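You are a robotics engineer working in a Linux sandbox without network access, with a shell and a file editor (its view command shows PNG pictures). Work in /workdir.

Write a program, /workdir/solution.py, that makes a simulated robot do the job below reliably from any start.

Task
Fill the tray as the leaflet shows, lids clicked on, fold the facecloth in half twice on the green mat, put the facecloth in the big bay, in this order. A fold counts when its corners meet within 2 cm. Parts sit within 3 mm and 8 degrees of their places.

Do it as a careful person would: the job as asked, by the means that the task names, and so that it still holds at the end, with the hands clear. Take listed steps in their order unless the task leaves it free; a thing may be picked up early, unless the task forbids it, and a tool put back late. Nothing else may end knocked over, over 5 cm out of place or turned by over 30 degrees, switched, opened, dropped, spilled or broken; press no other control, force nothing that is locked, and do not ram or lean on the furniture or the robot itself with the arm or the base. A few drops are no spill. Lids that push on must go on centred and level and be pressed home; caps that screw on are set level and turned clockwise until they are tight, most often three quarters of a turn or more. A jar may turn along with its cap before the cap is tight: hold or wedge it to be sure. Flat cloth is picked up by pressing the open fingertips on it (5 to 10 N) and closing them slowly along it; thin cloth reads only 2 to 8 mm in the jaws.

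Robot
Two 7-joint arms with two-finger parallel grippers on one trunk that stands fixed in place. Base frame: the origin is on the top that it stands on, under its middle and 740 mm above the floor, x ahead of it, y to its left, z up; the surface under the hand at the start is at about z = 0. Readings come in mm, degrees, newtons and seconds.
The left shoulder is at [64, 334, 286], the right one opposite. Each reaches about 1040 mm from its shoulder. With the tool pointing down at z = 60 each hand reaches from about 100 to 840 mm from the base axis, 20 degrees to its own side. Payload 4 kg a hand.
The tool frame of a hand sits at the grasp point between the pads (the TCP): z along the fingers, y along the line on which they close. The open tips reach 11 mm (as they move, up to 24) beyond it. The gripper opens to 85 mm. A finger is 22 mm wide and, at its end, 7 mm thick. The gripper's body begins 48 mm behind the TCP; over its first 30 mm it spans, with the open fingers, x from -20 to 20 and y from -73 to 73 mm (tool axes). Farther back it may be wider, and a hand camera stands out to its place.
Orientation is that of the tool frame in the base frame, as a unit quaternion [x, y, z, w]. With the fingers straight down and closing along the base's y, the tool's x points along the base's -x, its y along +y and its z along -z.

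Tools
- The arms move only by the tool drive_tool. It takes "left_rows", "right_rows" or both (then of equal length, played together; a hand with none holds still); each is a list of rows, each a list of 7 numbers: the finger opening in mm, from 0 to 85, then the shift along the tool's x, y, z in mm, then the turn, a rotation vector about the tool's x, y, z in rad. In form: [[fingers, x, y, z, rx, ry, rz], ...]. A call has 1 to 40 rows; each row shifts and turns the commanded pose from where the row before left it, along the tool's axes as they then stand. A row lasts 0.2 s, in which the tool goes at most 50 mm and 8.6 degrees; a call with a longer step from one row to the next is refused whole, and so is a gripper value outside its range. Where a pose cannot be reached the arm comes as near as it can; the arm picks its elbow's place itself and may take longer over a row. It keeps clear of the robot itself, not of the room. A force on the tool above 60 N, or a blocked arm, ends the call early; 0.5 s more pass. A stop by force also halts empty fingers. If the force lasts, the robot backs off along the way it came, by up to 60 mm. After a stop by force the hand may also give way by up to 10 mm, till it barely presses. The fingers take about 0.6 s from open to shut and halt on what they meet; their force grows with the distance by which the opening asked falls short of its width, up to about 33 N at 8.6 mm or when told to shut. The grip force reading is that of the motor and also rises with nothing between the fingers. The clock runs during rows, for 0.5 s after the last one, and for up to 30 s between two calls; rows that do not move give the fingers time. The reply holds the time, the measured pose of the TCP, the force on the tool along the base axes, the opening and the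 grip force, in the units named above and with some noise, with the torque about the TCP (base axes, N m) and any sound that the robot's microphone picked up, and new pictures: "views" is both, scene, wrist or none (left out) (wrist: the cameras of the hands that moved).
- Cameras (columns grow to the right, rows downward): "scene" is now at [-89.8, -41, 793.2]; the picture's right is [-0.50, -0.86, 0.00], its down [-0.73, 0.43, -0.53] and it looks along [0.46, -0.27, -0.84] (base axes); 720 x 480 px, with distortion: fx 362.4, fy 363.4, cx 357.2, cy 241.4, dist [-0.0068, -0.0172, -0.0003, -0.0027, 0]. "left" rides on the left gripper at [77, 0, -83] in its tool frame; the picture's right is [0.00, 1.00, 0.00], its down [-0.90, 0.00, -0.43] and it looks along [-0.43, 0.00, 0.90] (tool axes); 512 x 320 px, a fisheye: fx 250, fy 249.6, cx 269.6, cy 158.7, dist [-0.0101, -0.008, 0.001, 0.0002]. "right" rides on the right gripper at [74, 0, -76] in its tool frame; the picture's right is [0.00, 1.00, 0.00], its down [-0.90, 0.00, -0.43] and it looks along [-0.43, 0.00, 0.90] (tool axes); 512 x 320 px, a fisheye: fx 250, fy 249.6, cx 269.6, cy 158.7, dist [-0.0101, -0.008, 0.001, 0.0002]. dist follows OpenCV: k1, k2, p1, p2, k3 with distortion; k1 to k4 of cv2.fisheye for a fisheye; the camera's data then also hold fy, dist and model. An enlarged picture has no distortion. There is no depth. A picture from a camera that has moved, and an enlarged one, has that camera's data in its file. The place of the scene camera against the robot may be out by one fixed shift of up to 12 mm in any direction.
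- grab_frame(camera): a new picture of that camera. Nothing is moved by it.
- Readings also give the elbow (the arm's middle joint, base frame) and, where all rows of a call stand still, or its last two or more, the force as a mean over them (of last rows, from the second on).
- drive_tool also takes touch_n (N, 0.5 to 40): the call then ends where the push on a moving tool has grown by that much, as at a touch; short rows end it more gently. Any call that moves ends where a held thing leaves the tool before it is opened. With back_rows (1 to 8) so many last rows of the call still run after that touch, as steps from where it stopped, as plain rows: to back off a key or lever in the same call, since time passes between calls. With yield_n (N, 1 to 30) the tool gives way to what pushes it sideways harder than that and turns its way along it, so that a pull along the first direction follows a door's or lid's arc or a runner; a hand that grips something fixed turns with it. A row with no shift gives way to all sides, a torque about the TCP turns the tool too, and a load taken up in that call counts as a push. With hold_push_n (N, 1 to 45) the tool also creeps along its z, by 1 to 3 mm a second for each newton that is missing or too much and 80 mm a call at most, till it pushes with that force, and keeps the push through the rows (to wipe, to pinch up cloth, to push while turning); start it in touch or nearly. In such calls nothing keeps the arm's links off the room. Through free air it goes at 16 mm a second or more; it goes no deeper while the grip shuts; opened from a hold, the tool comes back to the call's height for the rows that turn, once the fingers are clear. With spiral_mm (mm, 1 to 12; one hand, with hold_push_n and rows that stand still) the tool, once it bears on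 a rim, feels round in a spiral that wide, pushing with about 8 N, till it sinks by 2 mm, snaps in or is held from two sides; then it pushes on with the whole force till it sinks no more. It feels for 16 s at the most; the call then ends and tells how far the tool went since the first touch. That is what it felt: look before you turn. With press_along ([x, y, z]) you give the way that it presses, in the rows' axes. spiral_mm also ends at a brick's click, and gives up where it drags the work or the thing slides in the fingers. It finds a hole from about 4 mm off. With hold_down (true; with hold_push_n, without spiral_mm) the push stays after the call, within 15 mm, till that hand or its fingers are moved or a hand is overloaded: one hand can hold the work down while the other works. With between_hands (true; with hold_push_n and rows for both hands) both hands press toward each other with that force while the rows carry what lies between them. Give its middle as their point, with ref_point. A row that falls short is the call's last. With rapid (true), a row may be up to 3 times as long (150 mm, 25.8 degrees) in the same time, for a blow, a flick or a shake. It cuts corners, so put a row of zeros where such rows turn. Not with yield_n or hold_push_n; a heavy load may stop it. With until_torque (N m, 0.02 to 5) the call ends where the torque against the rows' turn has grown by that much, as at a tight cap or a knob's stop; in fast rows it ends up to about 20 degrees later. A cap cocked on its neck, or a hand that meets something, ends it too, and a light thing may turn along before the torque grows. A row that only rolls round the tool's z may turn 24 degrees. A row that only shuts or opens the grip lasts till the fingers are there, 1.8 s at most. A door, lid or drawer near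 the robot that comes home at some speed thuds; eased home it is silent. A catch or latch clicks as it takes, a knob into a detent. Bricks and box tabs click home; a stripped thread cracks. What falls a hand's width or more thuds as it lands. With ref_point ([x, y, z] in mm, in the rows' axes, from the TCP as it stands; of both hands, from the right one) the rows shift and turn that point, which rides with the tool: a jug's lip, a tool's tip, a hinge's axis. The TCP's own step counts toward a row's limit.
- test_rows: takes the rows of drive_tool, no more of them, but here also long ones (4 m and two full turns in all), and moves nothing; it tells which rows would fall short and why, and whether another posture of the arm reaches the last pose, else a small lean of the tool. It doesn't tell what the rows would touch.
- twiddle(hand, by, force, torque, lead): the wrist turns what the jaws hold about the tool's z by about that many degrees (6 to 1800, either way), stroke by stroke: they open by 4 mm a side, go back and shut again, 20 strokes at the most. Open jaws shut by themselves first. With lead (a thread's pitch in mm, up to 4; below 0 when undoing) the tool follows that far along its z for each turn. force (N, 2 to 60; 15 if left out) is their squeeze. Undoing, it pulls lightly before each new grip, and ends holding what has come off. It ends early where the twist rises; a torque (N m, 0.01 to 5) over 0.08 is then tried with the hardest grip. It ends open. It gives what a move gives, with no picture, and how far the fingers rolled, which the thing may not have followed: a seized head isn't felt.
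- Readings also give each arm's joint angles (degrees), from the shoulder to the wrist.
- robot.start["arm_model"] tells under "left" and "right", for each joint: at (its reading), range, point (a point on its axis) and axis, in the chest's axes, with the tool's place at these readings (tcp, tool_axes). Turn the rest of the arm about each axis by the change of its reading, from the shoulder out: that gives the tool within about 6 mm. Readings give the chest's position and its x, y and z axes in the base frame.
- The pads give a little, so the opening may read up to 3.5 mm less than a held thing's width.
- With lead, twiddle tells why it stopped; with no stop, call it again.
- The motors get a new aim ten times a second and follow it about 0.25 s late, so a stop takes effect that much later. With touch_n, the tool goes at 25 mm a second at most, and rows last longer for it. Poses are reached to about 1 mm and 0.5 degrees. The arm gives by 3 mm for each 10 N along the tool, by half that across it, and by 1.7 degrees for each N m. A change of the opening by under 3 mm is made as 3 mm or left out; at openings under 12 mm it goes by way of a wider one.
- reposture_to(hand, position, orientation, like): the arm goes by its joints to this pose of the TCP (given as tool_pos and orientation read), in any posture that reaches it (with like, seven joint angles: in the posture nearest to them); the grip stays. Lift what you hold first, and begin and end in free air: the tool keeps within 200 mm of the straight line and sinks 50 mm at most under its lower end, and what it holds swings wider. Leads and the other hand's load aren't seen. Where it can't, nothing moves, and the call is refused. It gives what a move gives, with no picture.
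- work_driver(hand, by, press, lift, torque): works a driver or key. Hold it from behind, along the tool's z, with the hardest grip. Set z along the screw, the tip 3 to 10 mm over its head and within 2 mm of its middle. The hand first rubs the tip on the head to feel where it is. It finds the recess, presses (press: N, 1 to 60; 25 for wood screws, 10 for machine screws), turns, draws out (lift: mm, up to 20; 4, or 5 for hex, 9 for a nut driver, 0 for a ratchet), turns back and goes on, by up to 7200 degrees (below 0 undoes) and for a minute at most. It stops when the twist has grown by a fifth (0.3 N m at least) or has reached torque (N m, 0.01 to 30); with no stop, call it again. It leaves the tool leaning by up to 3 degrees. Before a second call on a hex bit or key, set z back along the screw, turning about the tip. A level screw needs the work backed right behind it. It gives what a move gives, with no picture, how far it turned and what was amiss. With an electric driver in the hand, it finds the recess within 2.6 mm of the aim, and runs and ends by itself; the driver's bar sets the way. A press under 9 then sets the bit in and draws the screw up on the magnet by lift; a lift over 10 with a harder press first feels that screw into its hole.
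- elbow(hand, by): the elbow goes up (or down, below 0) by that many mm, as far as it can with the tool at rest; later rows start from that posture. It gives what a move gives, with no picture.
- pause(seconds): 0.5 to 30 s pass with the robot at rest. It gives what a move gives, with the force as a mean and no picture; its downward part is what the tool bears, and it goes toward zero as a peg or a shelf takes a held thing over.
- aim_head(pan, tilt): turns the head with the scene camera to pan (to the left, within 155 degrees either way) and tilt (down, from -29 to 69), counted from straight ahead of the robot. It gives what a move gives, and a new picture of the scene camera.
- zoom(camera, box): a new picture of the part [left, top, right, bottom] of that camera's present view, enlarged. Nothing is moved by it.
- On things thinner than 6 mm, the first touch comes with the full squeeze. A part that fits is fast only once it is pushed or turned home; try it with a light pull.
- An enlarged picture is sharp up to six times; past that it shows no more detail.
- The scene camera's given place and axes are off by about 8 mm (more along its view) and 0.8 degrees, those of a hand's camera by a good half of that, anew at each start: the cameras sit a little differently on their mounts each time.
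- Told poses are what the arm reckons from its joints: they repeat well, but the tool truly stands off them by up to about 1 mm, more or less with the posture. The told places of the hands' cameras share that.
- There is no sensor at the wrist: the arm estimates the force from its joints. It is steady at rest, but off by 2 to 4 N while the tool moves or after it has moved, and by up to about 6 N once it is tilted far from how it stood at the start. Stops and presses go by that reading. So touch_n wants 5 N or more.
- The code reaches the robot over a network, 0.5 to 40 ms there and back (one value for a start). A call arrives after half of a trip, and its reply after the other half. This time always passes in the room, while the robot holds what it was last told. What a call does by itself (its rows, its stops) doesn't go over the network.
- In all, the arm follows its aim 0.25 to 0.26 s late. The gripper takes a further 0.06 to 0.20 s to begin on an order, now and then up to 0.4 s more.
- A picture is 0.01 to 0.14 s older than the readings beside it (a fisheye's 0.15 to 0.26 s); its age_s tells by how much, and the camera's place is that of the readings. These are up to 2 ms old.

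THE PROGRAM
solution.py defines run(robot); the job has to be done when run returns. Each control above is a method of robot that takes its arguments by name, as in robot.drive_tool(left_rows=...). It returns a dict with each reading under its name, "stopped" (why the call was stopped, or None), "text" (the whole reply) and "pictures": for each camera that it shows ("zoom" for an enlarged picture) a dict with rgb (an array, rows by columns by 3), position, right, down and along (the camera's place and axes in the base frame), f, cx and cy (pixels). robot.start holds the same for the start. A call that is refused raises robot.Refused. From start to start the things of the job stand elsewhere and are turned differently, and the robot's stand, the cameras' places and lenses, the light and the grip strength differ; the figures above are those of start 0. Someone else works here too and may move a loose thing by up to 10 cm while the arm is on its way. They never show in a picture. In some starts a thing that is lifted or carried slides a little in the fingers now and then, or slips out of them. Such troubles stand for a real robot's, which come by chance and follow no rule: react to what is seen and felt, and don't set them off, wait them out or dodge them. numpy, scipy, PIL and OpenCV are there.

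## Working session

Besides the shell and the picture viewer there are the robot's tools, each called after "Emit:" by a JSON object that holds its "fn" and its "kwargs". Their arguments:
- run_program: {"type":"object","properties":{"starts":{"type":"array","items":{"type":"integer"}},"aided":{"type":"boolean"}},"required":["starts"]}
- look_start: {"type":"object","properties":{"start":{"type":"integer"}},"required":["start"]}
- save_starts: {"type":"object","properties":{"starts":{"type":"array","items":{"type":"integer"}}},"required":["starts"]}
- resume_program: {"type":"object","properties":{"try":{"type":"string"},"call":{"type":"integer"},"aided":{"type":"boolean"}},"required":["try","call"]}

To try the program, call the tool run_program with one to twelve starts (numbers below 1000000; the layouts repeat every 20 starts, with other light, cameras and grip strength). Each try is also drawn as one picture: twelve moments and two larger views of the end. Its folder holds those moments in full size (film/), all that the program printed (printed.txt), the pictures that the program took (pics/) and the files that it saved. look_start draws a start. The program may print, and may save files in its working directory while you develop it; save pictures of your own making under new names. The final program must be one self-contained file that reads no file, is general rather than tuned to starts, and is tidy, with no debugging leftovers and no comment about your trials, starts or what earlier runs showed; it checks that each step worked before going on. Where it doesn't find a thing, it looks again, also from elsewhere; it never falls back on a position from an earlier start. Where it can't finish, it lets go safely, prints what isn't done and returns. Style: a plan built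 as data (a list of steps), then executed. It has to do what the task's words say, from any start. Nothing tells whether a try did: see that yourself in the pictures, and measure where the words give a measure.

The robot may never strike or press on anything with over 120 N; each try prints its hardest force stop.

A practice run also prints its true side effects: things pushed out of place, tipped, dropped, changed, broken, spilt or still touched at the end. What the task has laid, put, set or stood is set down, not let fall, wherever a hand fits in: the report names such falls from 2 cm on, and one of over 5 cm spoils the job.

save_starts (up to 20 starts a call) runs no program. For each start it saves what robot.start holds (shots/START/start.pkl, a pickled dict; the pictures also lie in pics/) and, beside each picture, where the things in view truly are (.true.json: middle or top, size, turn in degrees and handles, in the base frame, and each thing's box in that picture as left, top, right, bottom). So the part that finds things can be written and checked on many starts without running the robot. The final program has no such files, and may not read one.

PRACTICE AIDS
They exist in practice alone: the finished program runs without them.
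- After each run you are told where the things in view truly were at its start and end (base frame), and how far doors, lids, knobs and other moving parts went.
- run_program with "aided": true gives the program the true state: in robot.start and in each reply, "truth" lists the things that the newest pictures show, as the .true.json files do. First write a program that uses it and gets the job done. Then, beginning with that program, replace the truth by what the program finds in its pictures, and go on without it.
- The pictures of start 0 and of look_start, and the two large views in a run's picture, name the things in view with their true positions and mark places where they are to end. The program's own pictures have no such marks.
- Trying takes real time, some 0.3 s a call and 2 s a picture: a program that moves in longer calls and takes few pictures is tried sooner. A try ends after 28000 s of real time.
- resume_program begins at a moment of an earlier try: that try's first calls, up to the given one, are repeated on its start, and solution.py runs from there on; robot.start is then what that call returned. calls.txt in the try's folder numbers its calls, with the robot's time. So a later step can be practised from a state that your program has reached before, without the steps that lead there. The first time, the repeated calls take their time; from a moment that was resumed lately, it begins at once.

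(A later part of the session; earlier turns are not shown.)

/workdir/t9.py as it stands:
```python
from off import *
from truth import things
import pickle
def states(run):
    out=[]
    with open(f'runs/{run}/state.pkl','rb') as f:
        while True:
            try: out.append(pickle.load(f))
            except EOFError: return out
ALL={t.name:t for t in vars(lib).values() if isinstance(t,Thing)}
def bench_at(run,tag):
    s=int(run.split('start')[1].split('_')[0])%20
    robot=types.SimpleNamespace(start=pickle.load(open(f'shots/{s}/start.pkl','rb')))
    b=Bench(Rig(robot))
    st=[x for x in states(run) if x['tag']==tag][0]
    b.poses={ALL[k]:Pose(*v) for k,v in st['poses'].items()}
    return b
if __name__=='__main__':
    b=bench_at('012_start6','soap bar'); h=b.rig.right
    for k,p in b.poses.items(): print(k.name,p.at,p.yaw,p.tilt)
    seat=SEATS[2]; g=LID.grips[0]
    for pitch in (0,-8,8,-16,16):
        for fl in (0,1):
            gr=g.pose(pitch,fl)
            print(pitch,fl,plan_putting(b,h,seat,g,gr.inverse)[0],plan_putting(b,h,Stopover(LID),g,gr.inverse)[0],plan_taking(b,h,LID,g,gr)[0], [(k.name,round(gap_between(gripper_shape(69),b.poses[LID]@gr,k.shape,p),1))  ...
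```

```bash
cd /workdir && cat src/a_base.py src/b_robot.py dev/common.py dev/e17.py
```

```text
"""Packs a wash set: fills the tray, folds the facecloth twice and lays it in the big bay."""
import contextlib
import functools
import itertools
from dataclasses import dataclass

import cv2
import numpy as np
from scipy import ndimage, optimize
from scipy.spatial.transform import Rotation

UP = np.array([0.0, 0.0, 1.0])


class StepFailed(Exception):
    """A step could not be done, or its check did not pass."""


class Slipped(StepFailed):
    def __init__(self):
        super().__init__("what the hand held has left it")


# ---------------------------------------------------------------- geometry

def unit(v):
    v = np.asarray(v, float)
    return v / np.maximum(np.linalg.norm(v, axis=-1, keepdims=True), 1e-9)


def norm(v):
    return float(np.linalg.norm(v))


def wrap(angle, period=360.0):
    return (angle + period / 2) % period - period / 2


def heading(v):
    return float(np.degrees(np.arctan2(v[1], v[0])))


def toward(angle):
    return np.array([np.cos(np.radians(angle)), np.sin(np.radians(angle)), 0.0])


def at_height(p, z):
    return np.array([p[0], p[1], z], float)


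def turn(vector):
    return Rotation.from_rotvec(vector).as_matrix()


def turn_z(angle):
    return turn(UP * np.radians(angle))


def turn_between(a, b):
    """The rotation vector, in the axes of a, that takes the axes a to the axes b."""
    return Rotation.from_matrix(a.T @ b).as_rotvec()


def hand_axes(facing, lean=0.0, lean_to=0.0):
    """Fingers down with the camera toward `facing`; the wrist then leans by `lean` toward `lean_to`."""
    x = toward(facing)
    down = np.column_stack([x, np.cross(-UP, x), -UP])
    return turn(toward(lean_to + 90) * np.radians(lean)) @ down


def split_axes(axes):
    """A hand's axes as its facing and its lean (a rotation vector)."""
    axis = np.cross(-UP, axes[:, 2])
    lean = unit(axis) * np.arctan2(norm(axis), -axes[2, 2])
    return heading(turn(-lean) @ axes[:, 0]), lean


class Pose:
    """A place with axes. `pose @ x` takes points or another pose from its frame to the outer one."""

    def __init__(self, at=(0, 0, 0), axes=None):
        self.at = np.array(at, float)
        self.axes = np.eye(3) if axes is None else axes

    def __matmul__(self, other):
        if isinstance(other, Pose):
            return Pose(self @ other.at, self.axes @ other.axes)
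        return np.asarray(other, float) @ self.axes.T + self.at

    @property
    def inverse(self):
        return Pose(-self.at @ self.axes, self.axes.T)

    @property
    def yaw(self):
        return heading(self.axes[:, 0])

    @property
    def tilt(self):
        return float(np.degrees(np.arccos(np.clip(self.axes[2, 2], -1, 1))))

    def shifted(self, by):
        return Pose(self.at + by, self.axes)

    def raised(self, by):
        return self.shifted(UP * by)

    def angle_to(self, other):
        return float(np.degrees(norm(turn_between(self.axes, other.axes))))


def standing(x, y, z=0.0, yaw=0.0):
    return Pose((x, y, z), turn_z(yaw))


# ---------------------------------------------------------------- the robot

UPPER_ARM, FOREARM, WRIST_TO_TCP = 421.0, 314.0, 309.5
ROW_TIME = 0.2
FAST, STEADY, CARRYING, SLOW = 230.0, 130.0, 90.0, 50.0


def tip_reach(opening):
    """How far the fingertips stand beyond the TCP at this opening."""
    return float(np.interp(opening, [0, 20, 40, 60, 70, 85], [24.0, 24.1, 22.5, 19.0, 16.4, 11.0]))


class Hand:
    def __init__(self, rig, side):
        self.rig, self.side = rig, side
        start = rig.robot.start
        points = np.array(start["arm_model"][side]["point"]) + start["chest position"]
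        self.shoulder = at_height(points[0], points[1][2])
        self.lens = start["pictures"][side]
        self.camera = self.pose.inverse @ Pose(self.lens["position"], camera_axes(self.lens))
        self.wrist = wrist_shape(self.camera.at)
        self.mount = np.zeros(6)
        self.table_tint = usual_tint(self.lens["rgb"])
        self.fingers = 85.0

    @property
    def other(self):
        return self.rig.left if self is self.rig.right else self.rig.right

    def reading(self, name):
        return np.array(self.rig.readings[f"{self.side}_{name}"], float)

    @property
    def pose(self):
        return Pose(self.reading("tool_pos"), Rotation.from_quat(self.reading("orientation")).as_matrix())

    @property
    def width(self):
        return float(self.reading("width"))

    @property
    def force(self):
        return self.reading("ft_force")

    def outward(self, point):
        return heading(np.asarray(point) - self.shoulder)

    def wrist_angles(self, pose):
        """The forearm's twist, the wrist's bend and the hand's roll at this pose, with the elbow up."""
        span = pose @ [0, 0, -WRIST_TO_TCP] - self.shoulder
        length, out = norm(span), toward(heading(span))
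        cosine = (length ** 2 + FOREARM ** 2 - UPPER_ARM ** 2) / (2 * length * FOREARM)
        dip = np.arccos(np.clip(cosine, -1, 1)) - np.arcsin(span[2] / length)
        forearm = [-UP * np.cos(dip) - out * np.sin(dip), [-out[1], out[0], 0], out * np.cos(dip) - UP * np.sin(dip)]
        (_, _, xz), (_, _, yz), (zx, zy, zz) = np.array(forearm) @ pose.axes
        return np.degrees([np.arctan2(yz, xz), np.arccos(np.clip(zz, -1, 1)), np.arctan2(zy, zx)])

    def roll(self, pose):
        """How far the camera is turned from facing away from the shoulder; the joint ends at 175."""
        return self.wrist_angles(pose)[2]

    def slack(self, pose):
        """The least room, in mm or degrees, that the joints have at this pose."""
        length = norm(pose @ [0, 0, -WRIST_TO_TCP] - self.shoulder)
        twist, bend, roll = np.abs(self.wrist_angles(pose))
        return min(UPPER_ARM + FOREARM - 6 - length, length - 262, 110 - twist, 114 - bend, bend - 12, 155 - roll)

    def leaned(self, point, facing, room=8):
        """The most upright pose at this point that the arm reaches with some room."""
        poses = [Pose(point, hand_axes(facing, sign * lean, self.outward(point)))
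                 for lean in range(0, 61, 3) for sign in (-1, 1)]
        return next((p for p in poses if self.slack(p) >= room), None) or max(poses, key=self.slack)

    def drawn_in(self, pose):
        """This pose, drawn toward the shoulder as far as the arm's length asks."""
        span = pose @ [0, 0, -WRIST_TO_TCP] - self.shoulder
        excess = norm(span[:2]) - np.sqrt(max((UPPER_ARM + FOREARM - 11) ** 2 - span[2] ** 2, 0))
        return pose.shifted(-toward(heading(span)) * max(excess, 0))

    def between(self, start, goal):
        """The straight way between two poses as a function of the share gone, and its turn in degrees."""
        (facing, lean), (goal_facing, goal_lean) = split_axes(start.axes), split_axes(goal.axes)
        rolled = self.roll(goal) - self.roll(start)
        swing = rolled + wrap(goal_facing - facing - rolled)

        def pose_at(share):
            return Pose(start.at + (goal.at - start.at) * share,
                        turn(lean + (goal_lean - lean) * share) @ hand_axes(facing + swing * share))
        return pose_at, abs(swing) * 0.3 + np.hypot(swing * 0.7, np.degrees(norm(goal_lean - lean)))

    def move(self, *poses, speed=FAST, fingers=None, rest=0, **options):
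        if fingers is not None:
            self.fingers = float(np.clip(fingers, 0, 85))
        return self.rig.move({self: poses}, speed, rest, **options)

    def shift(self, by, **options):
        return self.move(self.pose.shifted(by), **options)

    def settle_at(self, pose, within=0.35):
        """Goes to a pose nearby and takes out what is left of the error."""
        for _ in range(3):
            if norm(self.pose.at - pose.at) < within and self.pose.angle_to(pose) < 0.4:
                break
            self.move(pose, speed=SLOW, rest=1)

    def tuck_elbow(self):
        """Turns an elbow that has drifted back to its place, a little away from the other arm."""
        angles = self.reading("joint angles")
        drift = angles[2] - (40 if self is self.rig.left else -10)
        if abs(drift) > 28:
            like = angles - drift * np.array([0.75, 0, 1, 0, -0.3, 0, 0])
            with contextlib.suppress(StepFailed):
                self.rig.call("reposture_to", hand=self.side, position=self.reading("tool_pos").tolist(),
                              orientation=self.reading("orientation").tolist(), like=like.tolist())
            log('  tuck', self.side, angles.round(), self.reading("joint angles").round())

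    def set_fingers(self, opening, rows=1, rest=1, **options):
        steps = list(np.linspace(min(self.width, 85), opening, rows + 1)[1:]) + [opening] * rest
        self.fingers = float(opening)
        return self.rig.drive({self: [[w, 0, 0, 0, 0, 0, 0] for w in np.clip(steps, 0, 85)]}, **options)

    def stay(self, rows, **options):
        return self.rig.drive({self: [[self.fingers, 0, 0, 0, 0, 0, 0]] * rows}, **options)

    def press_down(self, force, rows, **options):
        return self.stay(rows, hold_push_n=force, press_along=(-UP @ self.pose.axes).tolist(), **options)

    def bodies(self):
        return [(gripper_shape(round(self.width)), self.pose), (self.wrist, self.pose)]

    def gap_to_other(self, pose, other_pose=None, limit=30.0):
        """The room between both hands at these poses."""
        for pair in itertools.product(*((gripper_shape(40), hand.wrist) for hand in (self, self.other))):
            limit = gap_between(pair[0], pose, pair[1], other_pose or self.other.pose, limit)
        return limit

    def look(self, point=None, radius=None):
        """An enlarged picture around a point, or a wide one of all that lies before the fingers."""
        height, width = self.lens["rgb"].shape[:2]
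        middle, half = np.array([self.lens["cx"], 140.0]), 140.0
        if point is not None:
            local = (self.pose @ self.camera).inverse @ point - self.mount[:3]
            off_axis = np.arctan2(norm(local[:2]), local[2])
            middle = unit(local[:2]) * off_axis * self.lens["f"] + [self.lens["cx"], self.lens["cy"]]
            half = float(np.clip(self.lens["f"] * np.arctan2(radius, norm(local)), 36, 150))
        middle = np.clip(middle, half, [width - half, height - half])
        box = [int(round(v)) for v in (*(middle - half), *(middle + half))]
        return View(self.rig.call("zoom", camera=self.side, box=box)["pictures"]["zoom"], self)


class Rig:
    """The robot with its latest readings."""

    def __init__(self, robot):
        self.robot = robot
        self.readings = dict(robot.start)
        self.clicks = 0
        self.left, self.right = Hand(self, "left"), Hand(self, "right")

    def call(self, name, **arguments):
        try:
            reply = getattr(self.robot, name)(**arguments)
        except self.robot.Refused as refusal:
            raise StepFailed(f"the robot refused {name}: {refusal}") from None
        self.readings.update(reply)
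        self.clicks += any(sound in str(reply.get("heard")) for sound in ("click", "snap"))
        return reply

    def drive(self, rows, **options):
        """Plays rows for one hand or both; returns the reply of the last call made."""
        for first in range(0, len(next(iter(rows.values()))), 40):
            lists = {f"{hand.side}_rows": np.array(r[first:first + 40], float).tolist() for hand, r in rows.items()}
            reply = self.call("drive_tool", **lists, **options)
            if reply["stopped"]:
                break
        return reply

    def move(self, paths, speed=FAST, rest=0, **options):
        """Takes each hand through its poses, all in step, easing in and out."""
        last = {hand: hand.pose for hand in paths}
        rows = {hand: [] for hand in paths}
        legs = list(zip(*paths.values()))
        for number, goals in enumerate(legs):
            ways = {hand: hand.between(last[hand], goal) for hand, goal in zip(paths, goals)}
            count = max(max(norm(way(1).at - way(0).at) / (speed * ROW_TIME), angle / np.clip(speed / 20, 3, 7.5))
                        for way, angle in ways.values())
            steps = [1.0] * max(1, int(np.ceil(count)))
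            if speed > SLOW and count > 0.6:
                steps = [0.45] * (number == 0) + steps + [0.6, 0.25] * (number == len(legs) - 1)
            for share in np.cumsum(steps) / sum(steps):
                for hand, (way, _) in ways.items():
                    pose = way(share)
                    rows[hand].append([hand.fingers, *(last[hand].inverse @ pose.at),
                                       *turn_between(last[hand].axes, pose.axes)])
                    last[hand] = pose
        for hand in paths:
            rows[hand] += [[hand.fingers, 0, 0, 0, 0, 0, 0]] * rest
        return self.drive(rows, **options)

# ---- dev only
import re,pickle,time,traceback
np.set_printoptions(precision=1,suppress=True,linewidth=200)
def log(*a):
    with open('log.txt','a') as f: print(re.sub(r'(?<=\S) +',' ',' '.join(str(round(x,2) if isinstance(x,float) else x) for x in a)).replace('[ ','[').replace(' ]',']'),file=f)
def uv(u,v,z=0): return np.array([(u+v)*.70711,(v-u)*.70711,z])
def touv(p): p=np.asarray(p,float); return np.stack([(p[...,0]-p[...,1])*.70711,(p[...,0]+p[...,1])*.70711,p[...,2]],-1)
NCALL=[0]; CAP=[1e9]; T0=time.time()
_call=Rig.call
def _dcall(self,name,**a):
    NCALL[0]+=1
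    if time.time()-T0>CAP[0]: raise TimeoutError
    r=_call(self,name,**a)
    if r['stopped'] and 'as much as was asked' not in r['stopped']: log('  STOP',NCALL[0],r['stopped'])
    for k in r:
        if k not in ('stopped','text','t','truth','pictures','chest position','chest axes','head pan, tilt') and not k.startswith(('left_','right_')) and 'joints allow' not in k and 'so far' not in k and 'stopped in' not in k and 'as much as was asked' not in str(r[k]) and name not in ('test_rows','zoom','grab_frame'): log('  #',NCALL[0],k,':',r[k])
    return r
Rig.call=_dcall
_look=Hand.look
def _dlook(self,*a,**k):
    v=_look(self,*a,**k); v.n=NCALL[0]
    with open('views.pkl','ab') as f:
        pickle.dump(dict(n=v.n,side=self.side,f=v.f,middle=v.middle,told_eye=v.told_eye,told_axes=v.told_axes,mount=v.mount.copy(),table_tint=v.table_tint.copy(),tool=(v.tool.at,v.tool.axes),opening=v.opening,other=[(h.pose.at,h.pose.axes,h.width,h.camera.at) for h in (self.rig.left,self.rig.right) if h is not self][0],truth=self.rig.readings.get('truth'),args=a,tag=TAG[0]),f)
    return v
Hand.look=_dlook
TAG=['']
def truth(rig,n):
    for t in rig.readings.get('truth') or []:
        if t['name']==n: return t
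def tcloth(rig,tag=''):
    t=truth(rig,'facecloth')
    if t: log('  cloth',tag,NCALL[0],rig.readings['t'],touv(t['own_corners']).round().astype(int).tolist(),t['lies_open'],t['top_z'],'w',rig.left.width,rig.right.width)
    return t and np.array(t['own_corners'])
import os
START=int(os.getcwd().split('start')[-1].split('_')[0]) if 'start' in os.getcwd() else -1
def off(a,b): return 'd%s r%s'%(a.at-b.at,np.degrees(Rotation.from_matrix(a.axes@b.axes.T).as_rotvec()))
def terr(rig,thing,pose):
    t=truth(rig,thing.name)
    if not t: return 'TRUE ?'
    return 'TRUE%s yaw %.0f tilt %s/%.0f'%(pose@thing.shape.middle-(t.get('centre') or t['top']),wrap(pose.yaw-t['yaw'],thing.period or 1e-3),t.get('tilt'),pose.tilt)
def save(bench,tag):
    r=bench.rig
    with open('state.pkl','ab') as f: pickle.dump(dict(tag=tag,n=NCALL[0],carriers={a.name:b.name for a,b in bench.carriers.items()},t=r.readings['t'],poses={k.name:(p.at,p.axes) for k,p in bench.poses.items()},hands=[(h.mount,h.table_tint,h.fingers) for h in (r.left,r.right)]),f)
def cloth_truth(bench):
    t=truth(bench.rig,'facecloth')
    if not t: return 'n%d'%NCALL[0]
    c=bench.poses[MAT].inverse@np.array(t['own_corners']); D=np.linalg.norm(c-np.roll(c,-1,0),axis=1)
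    g=' '.join('%s%d:%.0f'%(h.side[0],np.argmin(d),d.min()) for h in (bench.rig.left,bench.rig.right) if h.fingers==0 for d in [np.linalg.norm(c-fingertips(bench,h),axis=1)])
    return 'n%d T%s D%s open %s top %s %s'%(NCALL[0],str(c.round().astype(int).tolist()).replace(' ',''),D.round().astype(int),t['lies_open'],t['top_z'],g)
def show_spread(bench,s):
    return 'area %.2f '%(s.area/9e4)+' '.join('(%.0f,%.0f|%.1f)'%(*t.at[:2],t.squareness) for t in s.tips)+' '+cloth_truth(bench)

def begin(robot):
    """A bench for a fresh or a resumed try."""
    import base64,zlib,types
    if robot.start['t']<0.5:
        first=dict(robot.start); first['pictures']={k:{a:b for a,b in p.items() if a!='rgb'} for k,p in first['pictures'].items()}
        pickle.dump(first,open('first.pkl','wb')); return Bench(Rig(robot))
    first,states=pickle.loads(zlib.decompress(base64.b64decode(SAVED)))[START]
    pickle.dump(first,open('first.pkl','wb'))
    for p in first['pictures'].values(): p['rgb']=np.random.randint(0,255,(320,512,3)).astype(np.uint8)
    rig=Rig(types.SimpleNamespace(start=first)); rig.robot=robot; rig.readings.update(robot.start); bench=Bench(rig)
    states=[s for s in states if s['t']<=robot.start['t']+.01]; st=states[-1]
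    with open('state.pkl','ab') as f:
        for s in states: pickle.dump(s,f)
    ALL={t.name:t for t in globals().values() if isinstance(t,Thing)}
    bench.poses.update({ALL[k]:Pose(*v) for k,v in st['poses'].items()}); bench.carriers={ALL[a]:ALL[b] for a,b in st.get('carriers',{}).items()}
    for h,(m,t,f) in zip((rig.left,rig.right),st['hands']): h.mount[:]=m; h.table_tint[:]=t; h.fingers=0.0 if h.width<10 else min(h.width,85.0)
    log('RESUMED',st['tag'],st['t'],robot.start['t'],os.getcwd())
    return bench
def true_scene(bench):
    bench.poses[MAT]=standing(173,-251,0,-45); bench.poses[TRAY]=standing(400,-484,0,-45)

def peek(bench,point,radius,name=''):
    """scene zoom round a point of the mat's frame"""
    rig=bench.rig; c=pickle.load(open('first.pkl','rb'))['pictures']['scene']
    L=(bench.poses[MAT]@point-c['position'])@camera_axes(c); m=L[:2]/L[2]*c['f']+[c['cx'],c['cy']]; h=max(c['f']*radius/L[2],20)
    m=np.clip(m,[1.5*h,h],[720-1.5*h,480-h])
    im=rig.call('zoom',camera='scene',box=[int(v) for v in (m[0]-1.5*h,m[1]-h,m[0]+1.5*h,m[1]+h)])['pictures']['zoom']['rgb']
    with open('views.pkl','ab') as f: pickle.dump(dict(side='scene'),f)
    cv2.imwrite('p%03d%s.png'%(NCALL[0],name),np.asarray(im,np.uint8)[:,:,::-1])
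def snap(bench,hand,point,radius,name=''):
    v=hand.look(bench.poses[MAT]@point,radius); cv2.imwrite('p%03d%s.png'%(NCALL[0],name),v.rgb[:,:,::-1]); return v
def true_gap(bench):
    t=truth(bench.rig,'facecloth')
    if not t: return 'n%d'%NCALL[0]
    c=np.array(t['own_corners'])[:,:2]; return 'true %s n%d'%(np.sort([norm(a-b) for a,b in itertools.combinations(c,2)]).round().astype(int),NCALL[0])

CAP[0]=5400
_run=run
def run(robot):
    first=dict(robot.start); first['pictures']={k:{a:b for a,b in p.items() if a!='rgb'} for k,p in first['pictures'].items()}
    pickle.dump(first,open('first.pkl','wb'))
    try: _run(robot)
    except Exception: log(traceback.format_exc()[-900:])
```

```bash
cd /workdir && cat cl.py; cat fa.py; cat fb.py; ls runs | tail -30
```

```text
"""very compact cloth log"""
import sys,re
for run in sys.argv[1:]:
    L=open(f'/workdir/runs/{run}/log.txt').read().split('\n'); out=[]
    i=max([k for k,l in enumerate(L) if l.startswith(('find_mat','RESUMED','mat '))]+[0])
    for l in L[i+1:]:
        l=l.strip(); n=re.search(r' n(\d+)',l); g=' '.join(re.findall(r'\b[lr]\d:\d+',l)); o=re.search(r'open 0?([\d.]+)',l)
        if l.startswith('see'): out.append(f"\n see{n[1]} {o and o[1]}")
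        elif l.startswith('pinch'): out.append('P%s w%s %s'%(l.split()[1][0].upper(),re.search(r' w ([\d.]+)',l)[1],''.join(re.findall(r'\b%s(\d:\d+)'%l.split()[1][0],l))))
        elif l.startswith('led'):
            w=re.findall(r'\(([\d.]+), (\d+)\)',l); out.append('>'+''.join('LOST' if float(a)<1.3 else 'short'+b if int(b)>6 else '' for a,b in w))
        elif l.startswith('lay'): out.append('lay%.0f-%.0f'%tuple(map(float,l.split()[1:3])))
        elif l.startswith('STOP'): out.append('' if 'left the tool' in l else l[:60])
        elif l.startswith('#'): out.append('' if 'left the tool' in l or 'so far' in l or 'stopped in' in l else 'guard' if 'other arm' in l else re.sub('hand out of reach, approached as far as the arm can :','',l)[:90])
        elif l.startswith(('half','over','hung')): out.append(l.split()[0])
        elif l.startswith('stage'): out.append('S'+l.split()[2])
        elif l.startswith(('GAP','SMOOTH','hold','STOWED','first','second','stow','END')) or 'Error' in l or 'Failed' in l: out.append(l[:70].split(' None')[0])
    print('==',run,re.sub(r'\n see(\d+ \S+ [^\n]*)\n see',r'\n see\1 | see',' '.join(o for o in out if o)))
"""fold-1 analysis: offsets in the hem's frame (x along hem to the right, y beyond the hem)"""
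import sys,re,glob,numpy as np
def T(l):
    m=re.search(r'T(\[\[.*?\]\])',l); return np.array(eval(m[1]),float) if m else None
for f in sorted(sum((glob.glob(f'runs/{r}*/log.txt') for r in sys.argv[1:]),[])):
    L=open(f).read().split('\n')
    for i,l in enumerate(L):
        if not l.startswith('GAP 6'): continue
        j=max(k for k in range(i) if L[k].startswith('  led')); g=re.findall(r'\b[lr](\d):(\d+)',L[j])
        if len(g)<2: continue
        a,b=int(g[0][0]),int(g[1][0]); ua=(2*a-b)%4; ub=(2*b-a)%4
        pin=[k for k in range(j) if L[k].startswith('  pinch')][-2:]
        leds=[k for k in range(pin[1],j+1) if L[k].startswith('  led')]
        fin=next((T(L[k]) for k in range(i,j,-1) if T(L[k]) is not None),None)
        if fin is None: continue
        def rel(c):
            x=(c[ub]-c[ua])[:2]; x/=np.linalg.norm(x); R=np.array([x,[-x[1],x[0]]])
            return '%4.0f %4.0f |%4.0f %4.0f'%(*R@(c[a]-c[ua])[:2],*R@(c[b]-c[ub])[:2])
        c0=T(L[leds[1]]); c=T(L[j])
        print(f[5:8],f[14:17],'grip',g[0][1].rjust(2),g[1][1].rjust(2),'w',*re.findall(r'\(([\d.]+),',L[j]),'hemy %3.0f yaw %3.0f'%((c0[ua]+c0[ub])[1]/2,np.degrees(np.arctan2(*(c0[ub]-c0[ua])[1::-1]))),'held',rel(c),'z %2.0f %2.0f'%(c[a,2],c[b,2]),' end',rel(fin),'z %2.0f %2.0f'%(fin[a,2],fin[b,2]),'meas',l.split()[2],'n'+l.split(' n')[-1])
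from t9 import *
import re
lib.log=lambda *a:None
def T(l):
    m=re.search(r'T(\[\[.*?\]\])',l); return np.array(eval(m[1]),float) if m else None
for f in sorted(sum((glob.glob(f'runs/{r}*/log.txt') for r in sys.argv[1:]),[])):
    L=open(f).read().split('\n'); run=f.split('/')[1]
    if not any(l.startswith('GAP 6') for l in L): continue
    V={v.n:v for v in load(run)}; b=bench_at(run,'stage')
    for i,l in enumerate(L):
        if not l.startswith('GAP 6'): continue
        j=max(k for k in range(i) if L[k].startswith('  led')); g=re.findall(r'\b[lr](\d):(\d+)',L[j])
        a,c=int(g[0][0]),int(g[1][0]); ua=(2*a-c)%4; uc=(2*c-a)%4
        fin=next((T(L[k]) for k in range(i,j,-1) if T(L[k]) is not None),None)
        x=unit((fin[uc]-fin[ua])*[1,1,0]); y=np.array([-x[1],x[0],0])
        cs=[k for k in range(i) if L[k].startswith('  corner')][-6:]; gs=[k for k in range(j,i) if L[k].startswith('  gap')]
        out=''
        for s,(top,bot,inw) in enumerate(((a,ua,x),(c,uc,-x))):
            ds=[]
            for k in cs[s::2]:
                v=V[int(re.search(r' n(\d+)',L[k])[1])]; sp=Spread(b,[v],8); o=sp.outline[sp.sure]-fin[bot]
                al,asd=-o@y,o@inw; m=(asd>10)&(asd<45)
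                hem,spine=al[m&(al<60)],al[m&(al>100)]
                ds.append('%4.0f'%(np.median(spine)-np.median(hem)) if len(spine)>5 and len(hem)>5 else '   -')
            out+=' | held'+''.join(ds)+' after %s len %s'%(re.search(r'depth (\S+)',L[gs[s]])[1],re.search(r'length (\S+)',L[gs[s]])[1])+' off %3.0f z %2.0f'%((fin[top]-fin[bot])@y,fin[top,2])
        print(run[:3],run[-3:],out)
029_start110
029_start112
029_start115
029_start117
029_start119
030_start120
030_start121
030_start122
030_start123
030_start124
030_start125
030_start126
030_start127
030_start128
030_start129
030_start130
030_start131
031_start128
032_start132
032_start133
032_start134
032_start135
032_start136
032_start137
032_start138
032_start139
032_start140
032_start141
032_start142
032_start143
```

```bash
cd /workdir && awk '/STEP find the green/,0' runs/032_start136/log.txt | cut -c1-230
```

```text
STEP find the green mat 271 456.7 1189.05 None None
mat [374.1 353.7] TRUE[-2.4 4.7 -0.1] yaw -0 tilt None/0
STEP fold the facecloth in half 273 466.4 1199.33 None None
  tuck right [-8. 15. 22. 98. -6. 68. 16.] [-31. 15. -7. 97. 2. 68. 8.]
  see area 0.24 (-143,-5|0.8) (-98,119|0.8) (-52,132|0.0) (1,137|0.1) (84,42|0.1) (-122,-49|0.9) n277 T[[-39,136,9],[17,73,2],[-1,141,3],[-116,-49,3]] D[84 70 222 201] open 0.24 top 55.0 
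stage 1 0 None [95. 36. 51. 50. -28. 104. -102.] [-31. 15. -7. 97. 2. 68. 8.]
  touch 5.7 2.0
  pinch left [-83.6 110.6] way -73 face 17 lean 0 z 7.5 w 11.2 n280 T[[-54,119,12],[25,68,2],[6,136,3],[-116,-50,3]] D[95 70 221 180] open 0.23 top 54.0 l0:53
  led (9.6, 5) n281 T[[237,108,403],[224,87,214],[280,55,136],[260,132,275]] D[191 101 160 132] open 0.12 top 455.0 l0:46
  led (9.6, 1) n282 T[[-209,248,13],[-61,153,3],[56,63,3],[-50,234,9]] D[176 148 202 160] open 0.43 top 68.0 l0:49
  see area 0.40 (-18,239|0.0) (57,62|1.0) (-48,46|0.1) n284 T[[-209,248,14],[-61,153,3],[56,63,3],[-50,234,9]] D[176 148 202 160] open 0.43 top 69.0 l0:49
  touch 3.54 2.3
  pinch right [43.3 72.2] way 99 face 10 lean 16 z 6.1 w 6.5 n287 T[[-209,248,13],[-62,154,3],[47,103,1],[-50,234,9]] D[175 120 163 160] open 0.4 top 69.0 l0:49 r2:17
  led (4.0, 2) n292 T[[-198,193,29],[-76,72,174],[-96,149,392],[-78,126,153]] D[225 232 241 185] open 0.15 top 421.0 r2:21
  led (4.0, 2) n293 T[[-119,146,3],[115,37,3],[203,-13,72],[80,72,6]] D[258 123 164 212] open 0.61 top 101.0 r2:22
  see area 0.64 (-87,23|0.0) (-125,145|1.0) (196,101|0.3) (229,-14|0.1) (186,-80|0.1) n295 T[[-119,146,3],[115,37,3],[203,-13,72],[80,72,6]] D[258 123 164 212] open 0.61 top 102.0 r2:22
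  touch 0.8 2.9
  pinch left [-82. 54.9] way 62 face -28 lean 0 z 3.2 w 5.5 n298 T[[-116,147,3],[115,37,3],[203,-13,72],[80,73,6]] D[256 123 164 210] open 0.55 top 102.0 l0:79 r2:22
  led (4.8, 4) (4.0, 0) n299 T[[-193,215,208],[34,205,29],[164,190,225],[-21,213,73]] D[289 236 241 219] open 0.18 top 253.0 l0:78 r2:21
  led (4.8, 0) (4.0, 0) n300 T[[-214,207,204],[27,198,56],[187,188,227],[-24,199,83]] D[282 235 256 225] open 0.17 top 255.0 l0:76 r2:21
  lay 0 334.65 (0, -60) [1.8 -1. -0.1] [-2.1 2.6 -0.6]
  led (4.8, 2) (4.0, 1) n301 T[[-208,-7,50],[34,122,3],[182,-31,71],[-26,89,7]] D[278 224 248 211] open 0.31 top 103.0 l0:78 r2:21
  see area 0.36 (-188,-14|0.0) (33,128|0.9) (203,-26|0.0) (181,-41|0.0) n306 T[[-186,-17,3],[37,126,3],[184,-30,71],[-17,87,7]] D[265 225 241 200] open 0.37 top 98.0 r2:21
  touch 3.3 3.0
  pinch left [32. 111.1] way -135 face -45 lean 0 z 6.0 w 6.0 n309 T[[-185,-16,3],[17,102,3],[184,-30,71],[-15,87,2]] D[234 224 241 199] open 0.34 top 98.0 l3:19 r2:21
  led (4.3, 4) (4.0, 0) n310 T[[-111,260,57],[-86,223,263],[131,216,275],[141,209,27]] D[211 218 248 259] open 0.2 top 303.0 l1:29 r2:20
  led (4.3, 39) (4.0, 40) n311 T[[-141,213,50],[-102,221,264],[154,215,274],[142,209,26]] D[218 256 248 284] open 0.13 top 302.0 l1:29 r2:20
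  lay -30 255.56 (-30, 60) [0.8 -0.7 -0.4] [-1.7 2. -1.2]
  led (4.3, 0) (4.0, 1) n312 T[[-152,133,5],[-92,-6,60],[146,-5,67],[144,159,6]] D[161 238 174 297] open 0.65 top 104.0 l1:29 r2:20
  see area 0.70 (-135,-62|0.8) (-157,134|0.9) (142,158|0.9) (160,-65|0.7) n318 T[[-152,133,5],[-103,40,9],[139,5,8],[144,159,6]] D[105 245 154 297] open 0.71 top 37.0 
stage 0 1 None [88. 33. 35. 49. -19. 102. -107.] [-16. 15. 11. 98. -3. 68. 13.]
  touch 1.91 2.1
  pinch left [-139.9 121.3] way -85 face 5 lean 0 z 3.4 w 7.2 n321 T[[-146,96,1],[-102,41,9],[139,5,8],[139,162,6]] D[71 243 156 292] open 0.67 top 37.0 l0:19
  touch 2.63 2.2
  pinch right [125.9 144.] way -89 face 2 lean 8 z 4.1 w 4.3 n324 T[[-146,96,2],[-102,41,9],[138,9,9],[139,130,7]] D[71 242 122 287] open 0.63 top 37.0 l0:19 r3:30
  led (4.3, 1) (4.3, 2) n325 T[[-121,-5,247],[-109,-36,14],[185,-32,25],[166,12,239]] D[235 294 219 288] open 0.14 top 278.0 l0:19 r3:34
  led (4.3, 1) (4.3, 0) n326 T[[-121,188,64],[-107,-11,3],[187,6,3],[165,201,57]] D[208 294 204 287] open 0.68 top 93.0 l0:20 r3:34
  tuck right [-10. 15. 20. 98. -5. 68. 15.] [-31. 15. -7. 98. 2. 67. 8.]
  see area 0.72 (-114,-13|0.9) (-127,216|0.6) (162,215|0.7) (181,4|0.9) n333 T[[-120,217,4],[-107,-11,3],[187,6,3],[167,217,7]] D[228 294 212 287] open 0.74 top 27.0 
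stage 0 -1 None [88. 33. 32. 49. -18. 102. -108.] [-31. 15. -7. 98. 2. 67. 8.]
  touch 0.66 1.6
  pinch left [-97.6 -14.3] way 95 face 5 lean 8 z 5.3 w 6.5 n336 T[[-121,216,4],[-105,23,8],[183,3,3],[167,215,7]] D[194 289 213 288] open 0.71 top 27.0 l1:7
  touch 1.03 1.3
  pinch right [164.8 -0.1] way 95 face 5 lean 12 z 3.9 w 4.8 n339 T[[-120,216,4],[-104,23,10],[176,43,7],[167,213,6]] D[193 281 171 288] open 0.67 top 26.0 l1:6 r2:15
  led (4.8, 1) (4.8, 3) n340 T[[-124,156,16],[-116,160,280],[165,161,280],[173,167,21]] D[264 281 259 297] open 0.12 top 294.0 l1:7 r2:15
  led (4.8, 1) (4.8, 1) n341 T[[-121,167,7],[-118,-25,134],[166,-23,135],[174,165,7]] D[230 284 227 295] open 0.71 top 150.0 l1:7 r2:15
  corner left [-123.3 172.4] n342 T[[-121,167,7],[-118,-25,134],[166,-23,135],[174,165,7]] D[230 284 227 295] open 0.71 top 150.0 l1:7 r2:15
  corner right [175.1 165.9] n343 T[[-121,167,7],[-118,-25,134],[165,-24,135],[174,165,7]] D[230 283 228 295] open 0.71 top 150.0 l1:7 r2:14
  led (4.3, 1) (4.8, 0) n344 T[[-121,167,7],[-117,112,38],[163,107,39],[174,165,7]] D[63 280 67 295] open 0.52 top 54.0 l1:7 r2:15
  corner left [-125.5 170.6] n345 T[[-121,167,7],[-117,112,38],[163,107,39],[174,165,7]] D[63 280 67 295] open 0.52 top 54.0 l1:7 r2:15
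  corner right [175.2 164.5] n346 T[[-121,167,7],[-117,112,38],[163,107,39],[174,165,7]] D[63 280 67 295] open 0.52 top 54.0 l1:7 r2:15
  led (4.3, 0) (4.8, 0) n347 T[[-121,172,7],[-119,127,26],[163,121,28],[174,165,7]] D[50 282 50 295] open 0.49 top 42.0 l1:7 r2:16
  corner left [-124. 173.] n348 T[[-121,172,7],[-119,127,26],[163,121,28],[174,165,7]] D[50 282 50 295] open 0.49 top 42.0 l1:7 r2:16
  corner right [175. 164.6] n349 T[[-121,172,7],[-119,127,27],[162,121,28],[174,165,7]] D[50 281 49 295] open 0.49 top 42.0 l1:7 r2:15
  led (4.3, 0) (4.8, 0) n350 T[[-119,177,8],[-117,132,23],[164,124,24],[175,164,7]] D[47 281 45 294] open 0.5 top 39.0 l1:6 r2:15
  corner left [-124. 178.] n351 T[[-119,177,8],[-118,133,23],[164,124,24],[175,164,7]] D[46 282 45 294] open 0.5 top 39.0 l1:7 r2:15
  corner right [176. 165.] n352 T[[-119,177,8],[-118,133,23],[163,124,24],[175,164,7]] D[46 281 45 294] open 0.5 top 39.0 l1:7 r2:14
   lines []
   lines []
  gap left hem -4 side -1 length 149 width 213 depth 145 over 4 [0. 0.] n357 T[[-119,177,5],[-120,182,10],[168,169,18],[175,164,6]] D[7 289 14 294] open 0.5 top 21.0 
   lines []
   lines []
  gap right hem -2 side -1 length 151 width 217 depth 148 over 2 [0. 0.] n359 T[[-119,177,5],[-120,182,10],[168,169,18],[175,164,6]] D[7 289 14 294] open 0.5 top 21.0 
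GAP 6 4.18 true [5 8 288 289 294 295] n359
STEP fold it in half again 359 665.6 2103.82 None None
  touch 0.15 2.4
  pinch right [176.6 105.] way 178 face 88 lean 6 z 6.7 w 7.6 n363 T[[-117,177,6],[-117,180,10],[163,160,13],[168,143,7]] D[5 282 18 286] open 0.46 top 32.0 r3:51
  led (7.6, 2) n364 T[[-117,177,6],[-117,180,10],[-3,166,88],[4,149,82]] D[5 139 19 145] open 0.26 top 99.0 r3:52
  corner right [-124.7 179.8] n365 T[[-117,177,6],[-117,180,10],[-3,166,88],[4,149,82]] D[5 139 19 145] open 0.26 top 99.0 r3:52
  led (7.6, 0) n366 T[[-119,177,6],[-119,182,10],[-42,174,45],[-35,157,41]] D[6 84 19 93] open 0.25 top 63.0 r3:53
  corner right [-123.4 179.8] n367 T[[-119,177,6],[-119,182,10],[-42,174,45],[-35,157,41]] D[6 84 19 93] open 0.25 top 63.0 r3:53
  tuck right [-10. 15. 20. 98. -5. 68. 15.] [-30. 15. -7. 97. 2. 68. 8.]
   lines [(9, 0.07)]
   lines [(5, 0.39)]
  gap left hem -11 side -4 length 157 width 155 depth 146 over 11 [9.5 4.] n374 T[[-119,177,3],[-119,182,8],[-130,183,14],[-121,178,21]] D[7 12 13 18] open 0.27 top 46.0 
GAP 12 12.03 true [2 4 5 10 11 13] n374
STEP find the big bay 374 697.0 2224.55 None None
spot tray 0.66 TRUE[-0.6 -0.9 -0.] yaw -0 tilt 0/0
  check soap case 0.61 0.09
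  check soap bar 0.0 0.0
  check soap case lid 0.78 0.7
  check pocket comb 0.55 0.44
  check toothbrush 0.35 0.38
  check toothbrush cap 0.77 0.74
  check toothpaste tube 0.65 0.62
  check balm stick 0.7 0.59
  check balm cap 0.62 0.52
STEP put the facecloth in the big bay 378 705.1 2238.62 None None
  touch 5.35 1.5
  pinch right [27.2 101.2] way 178 face 88 lean 14 z 11.4 w 11.2 n382 T[[-119,176,3],[-119,181,8],[-131,182,14],[-119,177,21]] D[7 13 14 18] open 0.24 top 46.0 r0:127
  led (10.8, 2) n383 T[[265,132,11],[264,137,16],[258,136,24],[271,130,30]] D[7 10 15 20] open 0.24 top 56.0 r3:130
   lines [(13, 0.1)]
   lines [(5, 0.06)]
  gap right hem 2 side -1 length 158 width 153 depth 146 over 12 [13.5 4.] n388 T[[265,132,11],[264,137,16],[258,136,23],[272,132,29]] D[7 9 15 19] open 0.26 top 53.0 
STOWED 14.08 true [5 6 7 7 9 14] n389 [-75.5 -71.3 -8.] [81.8 80.7 -8.]
STEP check the packed tray 389 733.1 2386.11 None None
spot tray 0.52 TRUE[-0.4 -1.2 -0.] yaw -0 tilt 0/0
  check soap case 0.66 0.13
  check soap bar 0.0 0.0
  check soap case lid 0.78 0.69
  check pocket comb 0.58 0.45
  check toothbrush 0.34 0.39
  check toothbrush cap 0.77 0.73
  check toothpaste tube 0.62 0.63
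  check balm stick 0.7 0.59
  check balm cap 0.62 0.59
END 746.0 2406.21
```

```bash
cd /workdir && python3 fa.py 029 032; sed -i "s/elif l.startswith('lay'): out.append('lay%.0f-%.0f'%tuple(map(float,l.split()\[1:3\])))/elif l.startswith('lay '): out.append('lay'+l.split()[2].split('.')[0])/" cl.py; cat dev/e14.py
```

```text
029 101 grip 14  6 w 4.7 4.0 hemy 166 yaw  -1 held   -7  -43 | -14  -39 z 24 22  end   -8    2 | -12    4 z  9 20 meas 9.52 n180
029 102 grip 12  3 w 5.1 4.5 hemy 176 yaw  -2 held    2  -45 | -18  -40 z 20 19  end   -4  -13 | -15    3 z 15 22 meas 10.5 n110
029 104 grip 15 18 w 3.9 3.9 hemy 174 yaw  -1 held   -7  -41 | -11  -53 z 22 10  end   -6   -2 | -13   11 z 15 11 meas 10.65 n152
029 105 grip 11 13 w 4.3 5.0 hemy 179 yaw  -2 held   -1  -38 | -10  -41 z 21 24  end    0   -2 |  -5    4 z 11 16 meas 2.51 n110
029 107 grip 16  9 w 4.5 4.0 hemy 178 yaw   2 held   -5  -46 | -11  -41 z 24 19  end   -8   -3 | -12    4 z 10 18 meas 9.57 n111
029 110 grip 12  7 w 3.9 3.9 hemy 166 yaw   1 held   -9  -36 |  -5  -46 z 21 23  end   -9    8 |  -3    3 z 15 13 meas 7.04 n142
029 112 grip 16  7 w 4.7 4.0 hemy 176 yaw   4 held    6  -41 | -15  -39 z 34 19  end   -5    2 | -14   -3 z  9 19 meas 11.88 n204
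029 115 grip  7 20 w 4.0 5.6 hemy 181 yaw   1 held    3  -42 |   0  -40 z 19 23  end    1  -11 |  -1   -6 z 15 15 meas 8.5 n110
029 117 grip 13  9 w 4.4 4.4 hemy 172 yaw  -1 held   -5  -41 | -15  -39 z 22 21  end   -5    2 | -11    7 z 11 20 meas 12.21 n110
032 132 grip 11 15 w 4.3 4.0 hemy 164 yaw  -2 held    1  -40 | -12  -39 z 22 24  end    0   -2 | -12    4 z 19 18 meas 5.71 n420
032 133 grip 20  7 w 4.1 5.9 hemy 171 yaw  -2 held   -3  -42 | -14  -41 z 36 20  end   -5  -17 | -12   -4 z 11 23 meas 16.0 n491
032 135 grip 13  8 w 3.9 3.6 hemy 172 yaw   2 held   -9  -46 | -13  -40 z 21 21  end  -10  -14 | -15   -0 z 15 16 meas 12.56 n434
032 135 grip 16  9 w 3.9 3.9 hemy 162 yaw  -2 held   -9  -41 | -17  -40 z 19 21  end   -9  -20 | -16   -6 z 23 18 meas 18.0 n591
032 135 grip 12  7 w 3.9 3.9 hemy 168 yaw   2 held   -5  -42 | -14  -41 z 24 20  end   -4  -18 | -17   -1 z 24 17 meas 13.5 n709
032 136 grip  6 15 w 4.3 4.8 hemy 166 yaw  -0 held    4  -45 |  -9  -40 z 23 24  end   -1    5 |  -7    5 z 10 18 meas 4.18 n359
032 137 grip 15 17 w 4.3 6.2 hemy 142 yaw -12 held    2  -53 |  -7  -11 z 24 23  end   -2  -24 | -10   31 z 15 22 meas 23.5 n625
032 138 grip 16  7 w 3.8 3.5 hemy 172 yaw   1 held  -12  -44 | -16  -42 z 23 19  end   -8   -9 | -15   -5 z 15 13 meas 12.02 n406
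032 139 grip 15  9 w 4.5 3.8 hemy 176 yaw  -1 held   -6  -44 | -13  -38 z 22 20  end   -7  -17 | -14   -3 z 21 16 meas 14.5 n408
032 139 grip 14 10 w 3.8 3.8 hemy 160 yaw  -3 held   -8  -42 | -11  -41 z 21 19  end   -7  -18 | -13   -4 z 23 18 meas 14.0 n606
032 140 grip  8  6 w 4.9 4.9 hemy 162 yaw   0 held   -2  -41 | -20  -38 z 19 20  end    4  -31 | -11  -57 z 40 15 meas 67.37 n384
032 140 grip 10 16 w 4.1 4.3 hemy 175 yaw  -3 held    1  -39 |  -9  -36 z 21 21  end    1   -7 |  -6   10 z 18 18 meas 6.81 n554
032 141 grip 19  2 w 3.6 4.4 hemy 174 yaw  -2 held   -8  -41 | -21  -39 z 34 19  end  -16  -25 | -19    6 z  8 18 meas 23.5 n331
032 141 grip 15 21 w 4.4 4.4 hemy 156 yaw  -2 held   -3  -40 | -15  -50 z 26 13  end   -6   -8 | -15   10 z 16  8 meas 13.7 n528
032 141 grip 16  4 w 4.4 4.8 hemy 164 yaw  -1 held  -12  -42 | -20  -40 z 24 20  end  -11   -8 | -16    7 z 15 17 meas 13.92 n641
032 142 grip 11 17 w 5.9 5.0 hemy 170 yaw  -1 held   -4  -40 | -11  -41 z 20 25  end   -4   -5 |  -8    7 z 10 17 meas 8.16 n709
032 143 grip 12 16 w 3.8 3.8 hemy 172 yaw   2 held   -1  -44 |  -9  -42 z 25 21  end   -3   -7 | -13    0 z 12 18 meas 8.7 n525
CAP[0]=2700
def run(robot):
    bench=begin(robot)
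    def do(f,*a):
        TAG[0]=f.__name__; r=f(bench,*a); log(f.__name__,NCALL[0],bench.rig.readings['t'],time.time()-T0); save(bench,f.__name__); return r
    try:
        for f in (find_tray,find_leaflet,post_watcher): do(f)
        h=bench.rig.right; p=bench.poses[TRAY]@[30,0,264]; bench.travel(h,h.leaned(p,h.outward(p)))
        for h in (bench.rig.right,bench.rig.left):
            a=h.reading('joint angles'); e=h.reading('elbow'); r=bench.rig.call('elbow',hand=h.side,by=100); log('elbow',a,e,h.reading('joint angles'),h.reading('elbow'),r['t'])
        do(find_mat); do(first_fold); do(second_fold); do(stow_cloth)
    except Exception: log(traceback.format_exc()[-400:])
    log('END',bench.rig.readings['t'],time.time()-T0)
```

```bash
cd /workdir && python3 cl.py 032_start133 032_start138 032_start143 | cut -c1-220
```

```text
== 032_start133 
 see261 .23 S0 PL w7.8 0:52 > >  | see268 .38 PR w7.0 2:19 > > 
 see279 .34 PL w8.5 0:60 > > lay333 >  | see290 .34 PL w8.9 3:16 > >short44short46 lay243 > 
 see302 .37 S0 PR w7.0 3:29 # 310 right  row 10 (row 10: joint 6 at its end (1 is at the shoulder); short by 41.0 mm a  | see314 .37 PL w8.9 0:20 > > # 320 right  row 1 (row 1: joint 6 at its end (1 is at the shoulder); 
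 see321 .37 # 322 right  row 1 (row 1: joint 6 at its end (1 is at the shoulder); short by 14.0 mm and # 323 right  row 2 (row 2: joint 6 at its end (1 is at the shoulder); short by 17.0 mm and # 324 right  row 1 (row 1:
 see335 .44 PL w5.9 2:15 > > # 341 right  row 1 (row 1: joint 6 at its end (1 is at the shoulder); short by 15.0 mm and  | see342 .46 # 343 right  row 1 (row 1: joint 6 at its end (1 is at the shoulder); short by 15.0 mm
 see346 .46 # 347 right  row 1 (row 1: joint 6 at its end (1 is at the shoulder); short by 15.0 mm and # 348 right  row 2 (row 2: joint 6 at its end (1 is at the shoulder); short by 17.0 mm and # 354 right  row 1 (row 1:
 see364 .47 PR w3.0 2:15 > >  | see375 .45 PL w8.9 0:52 > > lay334 > 
 see386 .44 PL w9.6 3:28 > >short50short51 lay232 >  | see399 .35 S0 PR w9.6 2:21 
 see409 .36 PL w8.5 0:19 > >  | see416 .62 PR w6.3 2:18 > > 
 see428 .33 PL w7.8 0:32 > > lay334 >  | see439 .41 PL w6.3 1:28 > >short41short41 lay251 > 
 see451 .72 S1 PL w4.4 0:31 PR w4.4 3:30 > >  | see465 .72 S-1 PL w4.8 1:19 PR w6.3 2:6 > > > > > GAP 6 16.0 true [13 18 280 286 292 298] n491 PL w7.0 1:110 PR w9.2 2:113 > > SMOOTHED 6 25.5 true [11 31 287 293 295 302] 
 see510 .51 S0 PR w8.1 2:18  | see521 .51 PL w8.5 1:22 > > 
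 see528 .38 PR w11.1 2:87 > >  | see539 .32 PL w8.9 1:75 >short7 >short47short46 lay240 > 
 see550 .29 PL w3.7 1:13 > >short10short10 lay314 >  | see563 .44 S1 PL w5.9 0:32 
 see572 .43 PR w6.3 0:29 > >  | see580 .35 PL w10.4 2:77 > >short7 lay320 > 
 see591 .43 PL w9.6 1:20 > >short34short35 lay265 >  | see604 .72 S1 PL w4.4 2:30 PR w6.3 3:30 > > 
 see618 .7 S-1 PL w8.5 1:12 PR w5.9 0:19 > > >  | see633 .76 S1 PL w6.3 2:21 PR w7.0 3:29 > if time.time()-T0>CAP[0]: raise TimeoutError TimeoutError
== 032_start138 
 see258 .21 S0 PL w8.4 0:38 > >  | see265 .37 PR w6.6 2:27 > > 
 see276 .35 PL w7.3 0:66 > >short24short25 lay285 >  | see287 .35 PL w5.9 3:19 > >short65short65 lay203 > 
 see301 .36 S0 PR w4.5 0:19 > >  | see310 .44 PL w6.6 2:35 > > lay335 > 
 see321 .45 PL w6.6 3:61 >short22short11 STOP 326 stopped in row 3 (left hand): the arm was blocked;  >short119short79 lay130 STOP 327 stopped in row 13 (left hand): the arm was blocked; >short32short13  | see334 .48 S0 
 see342 .46 PL w3.5 1:81 > > lay333 >  | see353 .56 PL w3.8 2:18 > >short30short31 lay273 > 
 see366 .75 S1 PL w3.8 1:22 PR w3.8 0:18 > >  | see380 .65 S-1 PL w4.5 2:15 PR w3.8 3:7 > > > > > GAP 6 12.02 true [13 17 282 290 297 306] n406 PR w6.3 0:51 > > GAP 12 17.2 true [8 12 15 16 17 29] n421 PR w8.0 0:131 > > 
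 see448 .23 S0 PL w10.1 1:76 > >  | see455 .37 PR w4.9 3:17 > > 
 see466 .18 PL w15.0 1:108 > >short79short79 lay175 >  | see477 .24 guard >short233 > 
 see487 .25 S0 PL w8.8 3:19 > >  | see494 .31 PR w11.2 2:44 > > 
 see505 .21 guard >short230 >  | see514 .19 S0 PL w8.4 2:32 > > 
 see521 .29 PR w8.8 0:14 > >  | see533 .25 PL w8.4 2:33 > >short76short77 lay181 > 
 see545 .24 guard >short238 >  | see554 .15 S0 PL w11.9 0:23 > > 
 see561 .16  | see563 .16 if time.time()-T0>CAP[0]: raise TimeoutError TimeoutError
== 032_start143 
 see443 .23 S0 PL w7.7 0:54 > >  | see450 .51 PR w3.8 2:16 > > 
 see461 .61 PL w4.5 0:83 > > lay333 >  | see472 .36 PL w4.8 3:23 > >short41short41 lay252 > 
 see484 .72 S1 PL w3.8 0:21 PR w3.8 3:19 > >  | see499 .69 S-1 PL w3.8 1:12 PR w4.5 2:15 > > > > > GAP 6 8.7 true [8 13 284 287 297 300] n525 PR w7.0 3:52 > > GAP 12 10.31 true [7 10 12 13 14 20] n540 PR w9.9 3:125 > STO
 see569 .29 S0 PR w4.5 1:25 > >  | see577 .25 PL w6.7 3:26 > >short64short64 lay206 > 
 see588 .47 PL w6.1 3:18 > >short27short26 lay280 >  | see601 .4 S1 PL w5.1 3:20 PR w6.7 2:11 >short17short13 STOP 611 stopped in row 10 (left hand): the arm was blocked; >short77short59 > 
 see618 .42 S0 PL w4.5 0:30 > >  | see625 .36 PR w4.5 1:12 > > 
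 see636 .31 PL w9.3 0:24 > >short62short61 lay212 >  | see647 .29 PL w6.7 0:17 > >short48short47 lay239 > 
 see661 .34 S0 PL w7.7 0:37 > >  | see669 .42 PR w3.8 2:29 > > 
 see680 .4 PL w6.1 0:59 > >short24short24 lay286 >  | see691 .33 PL w7.0 3:19 if time.time()-T0>CAP[0]: raise TimeoutError TimeoutError
```

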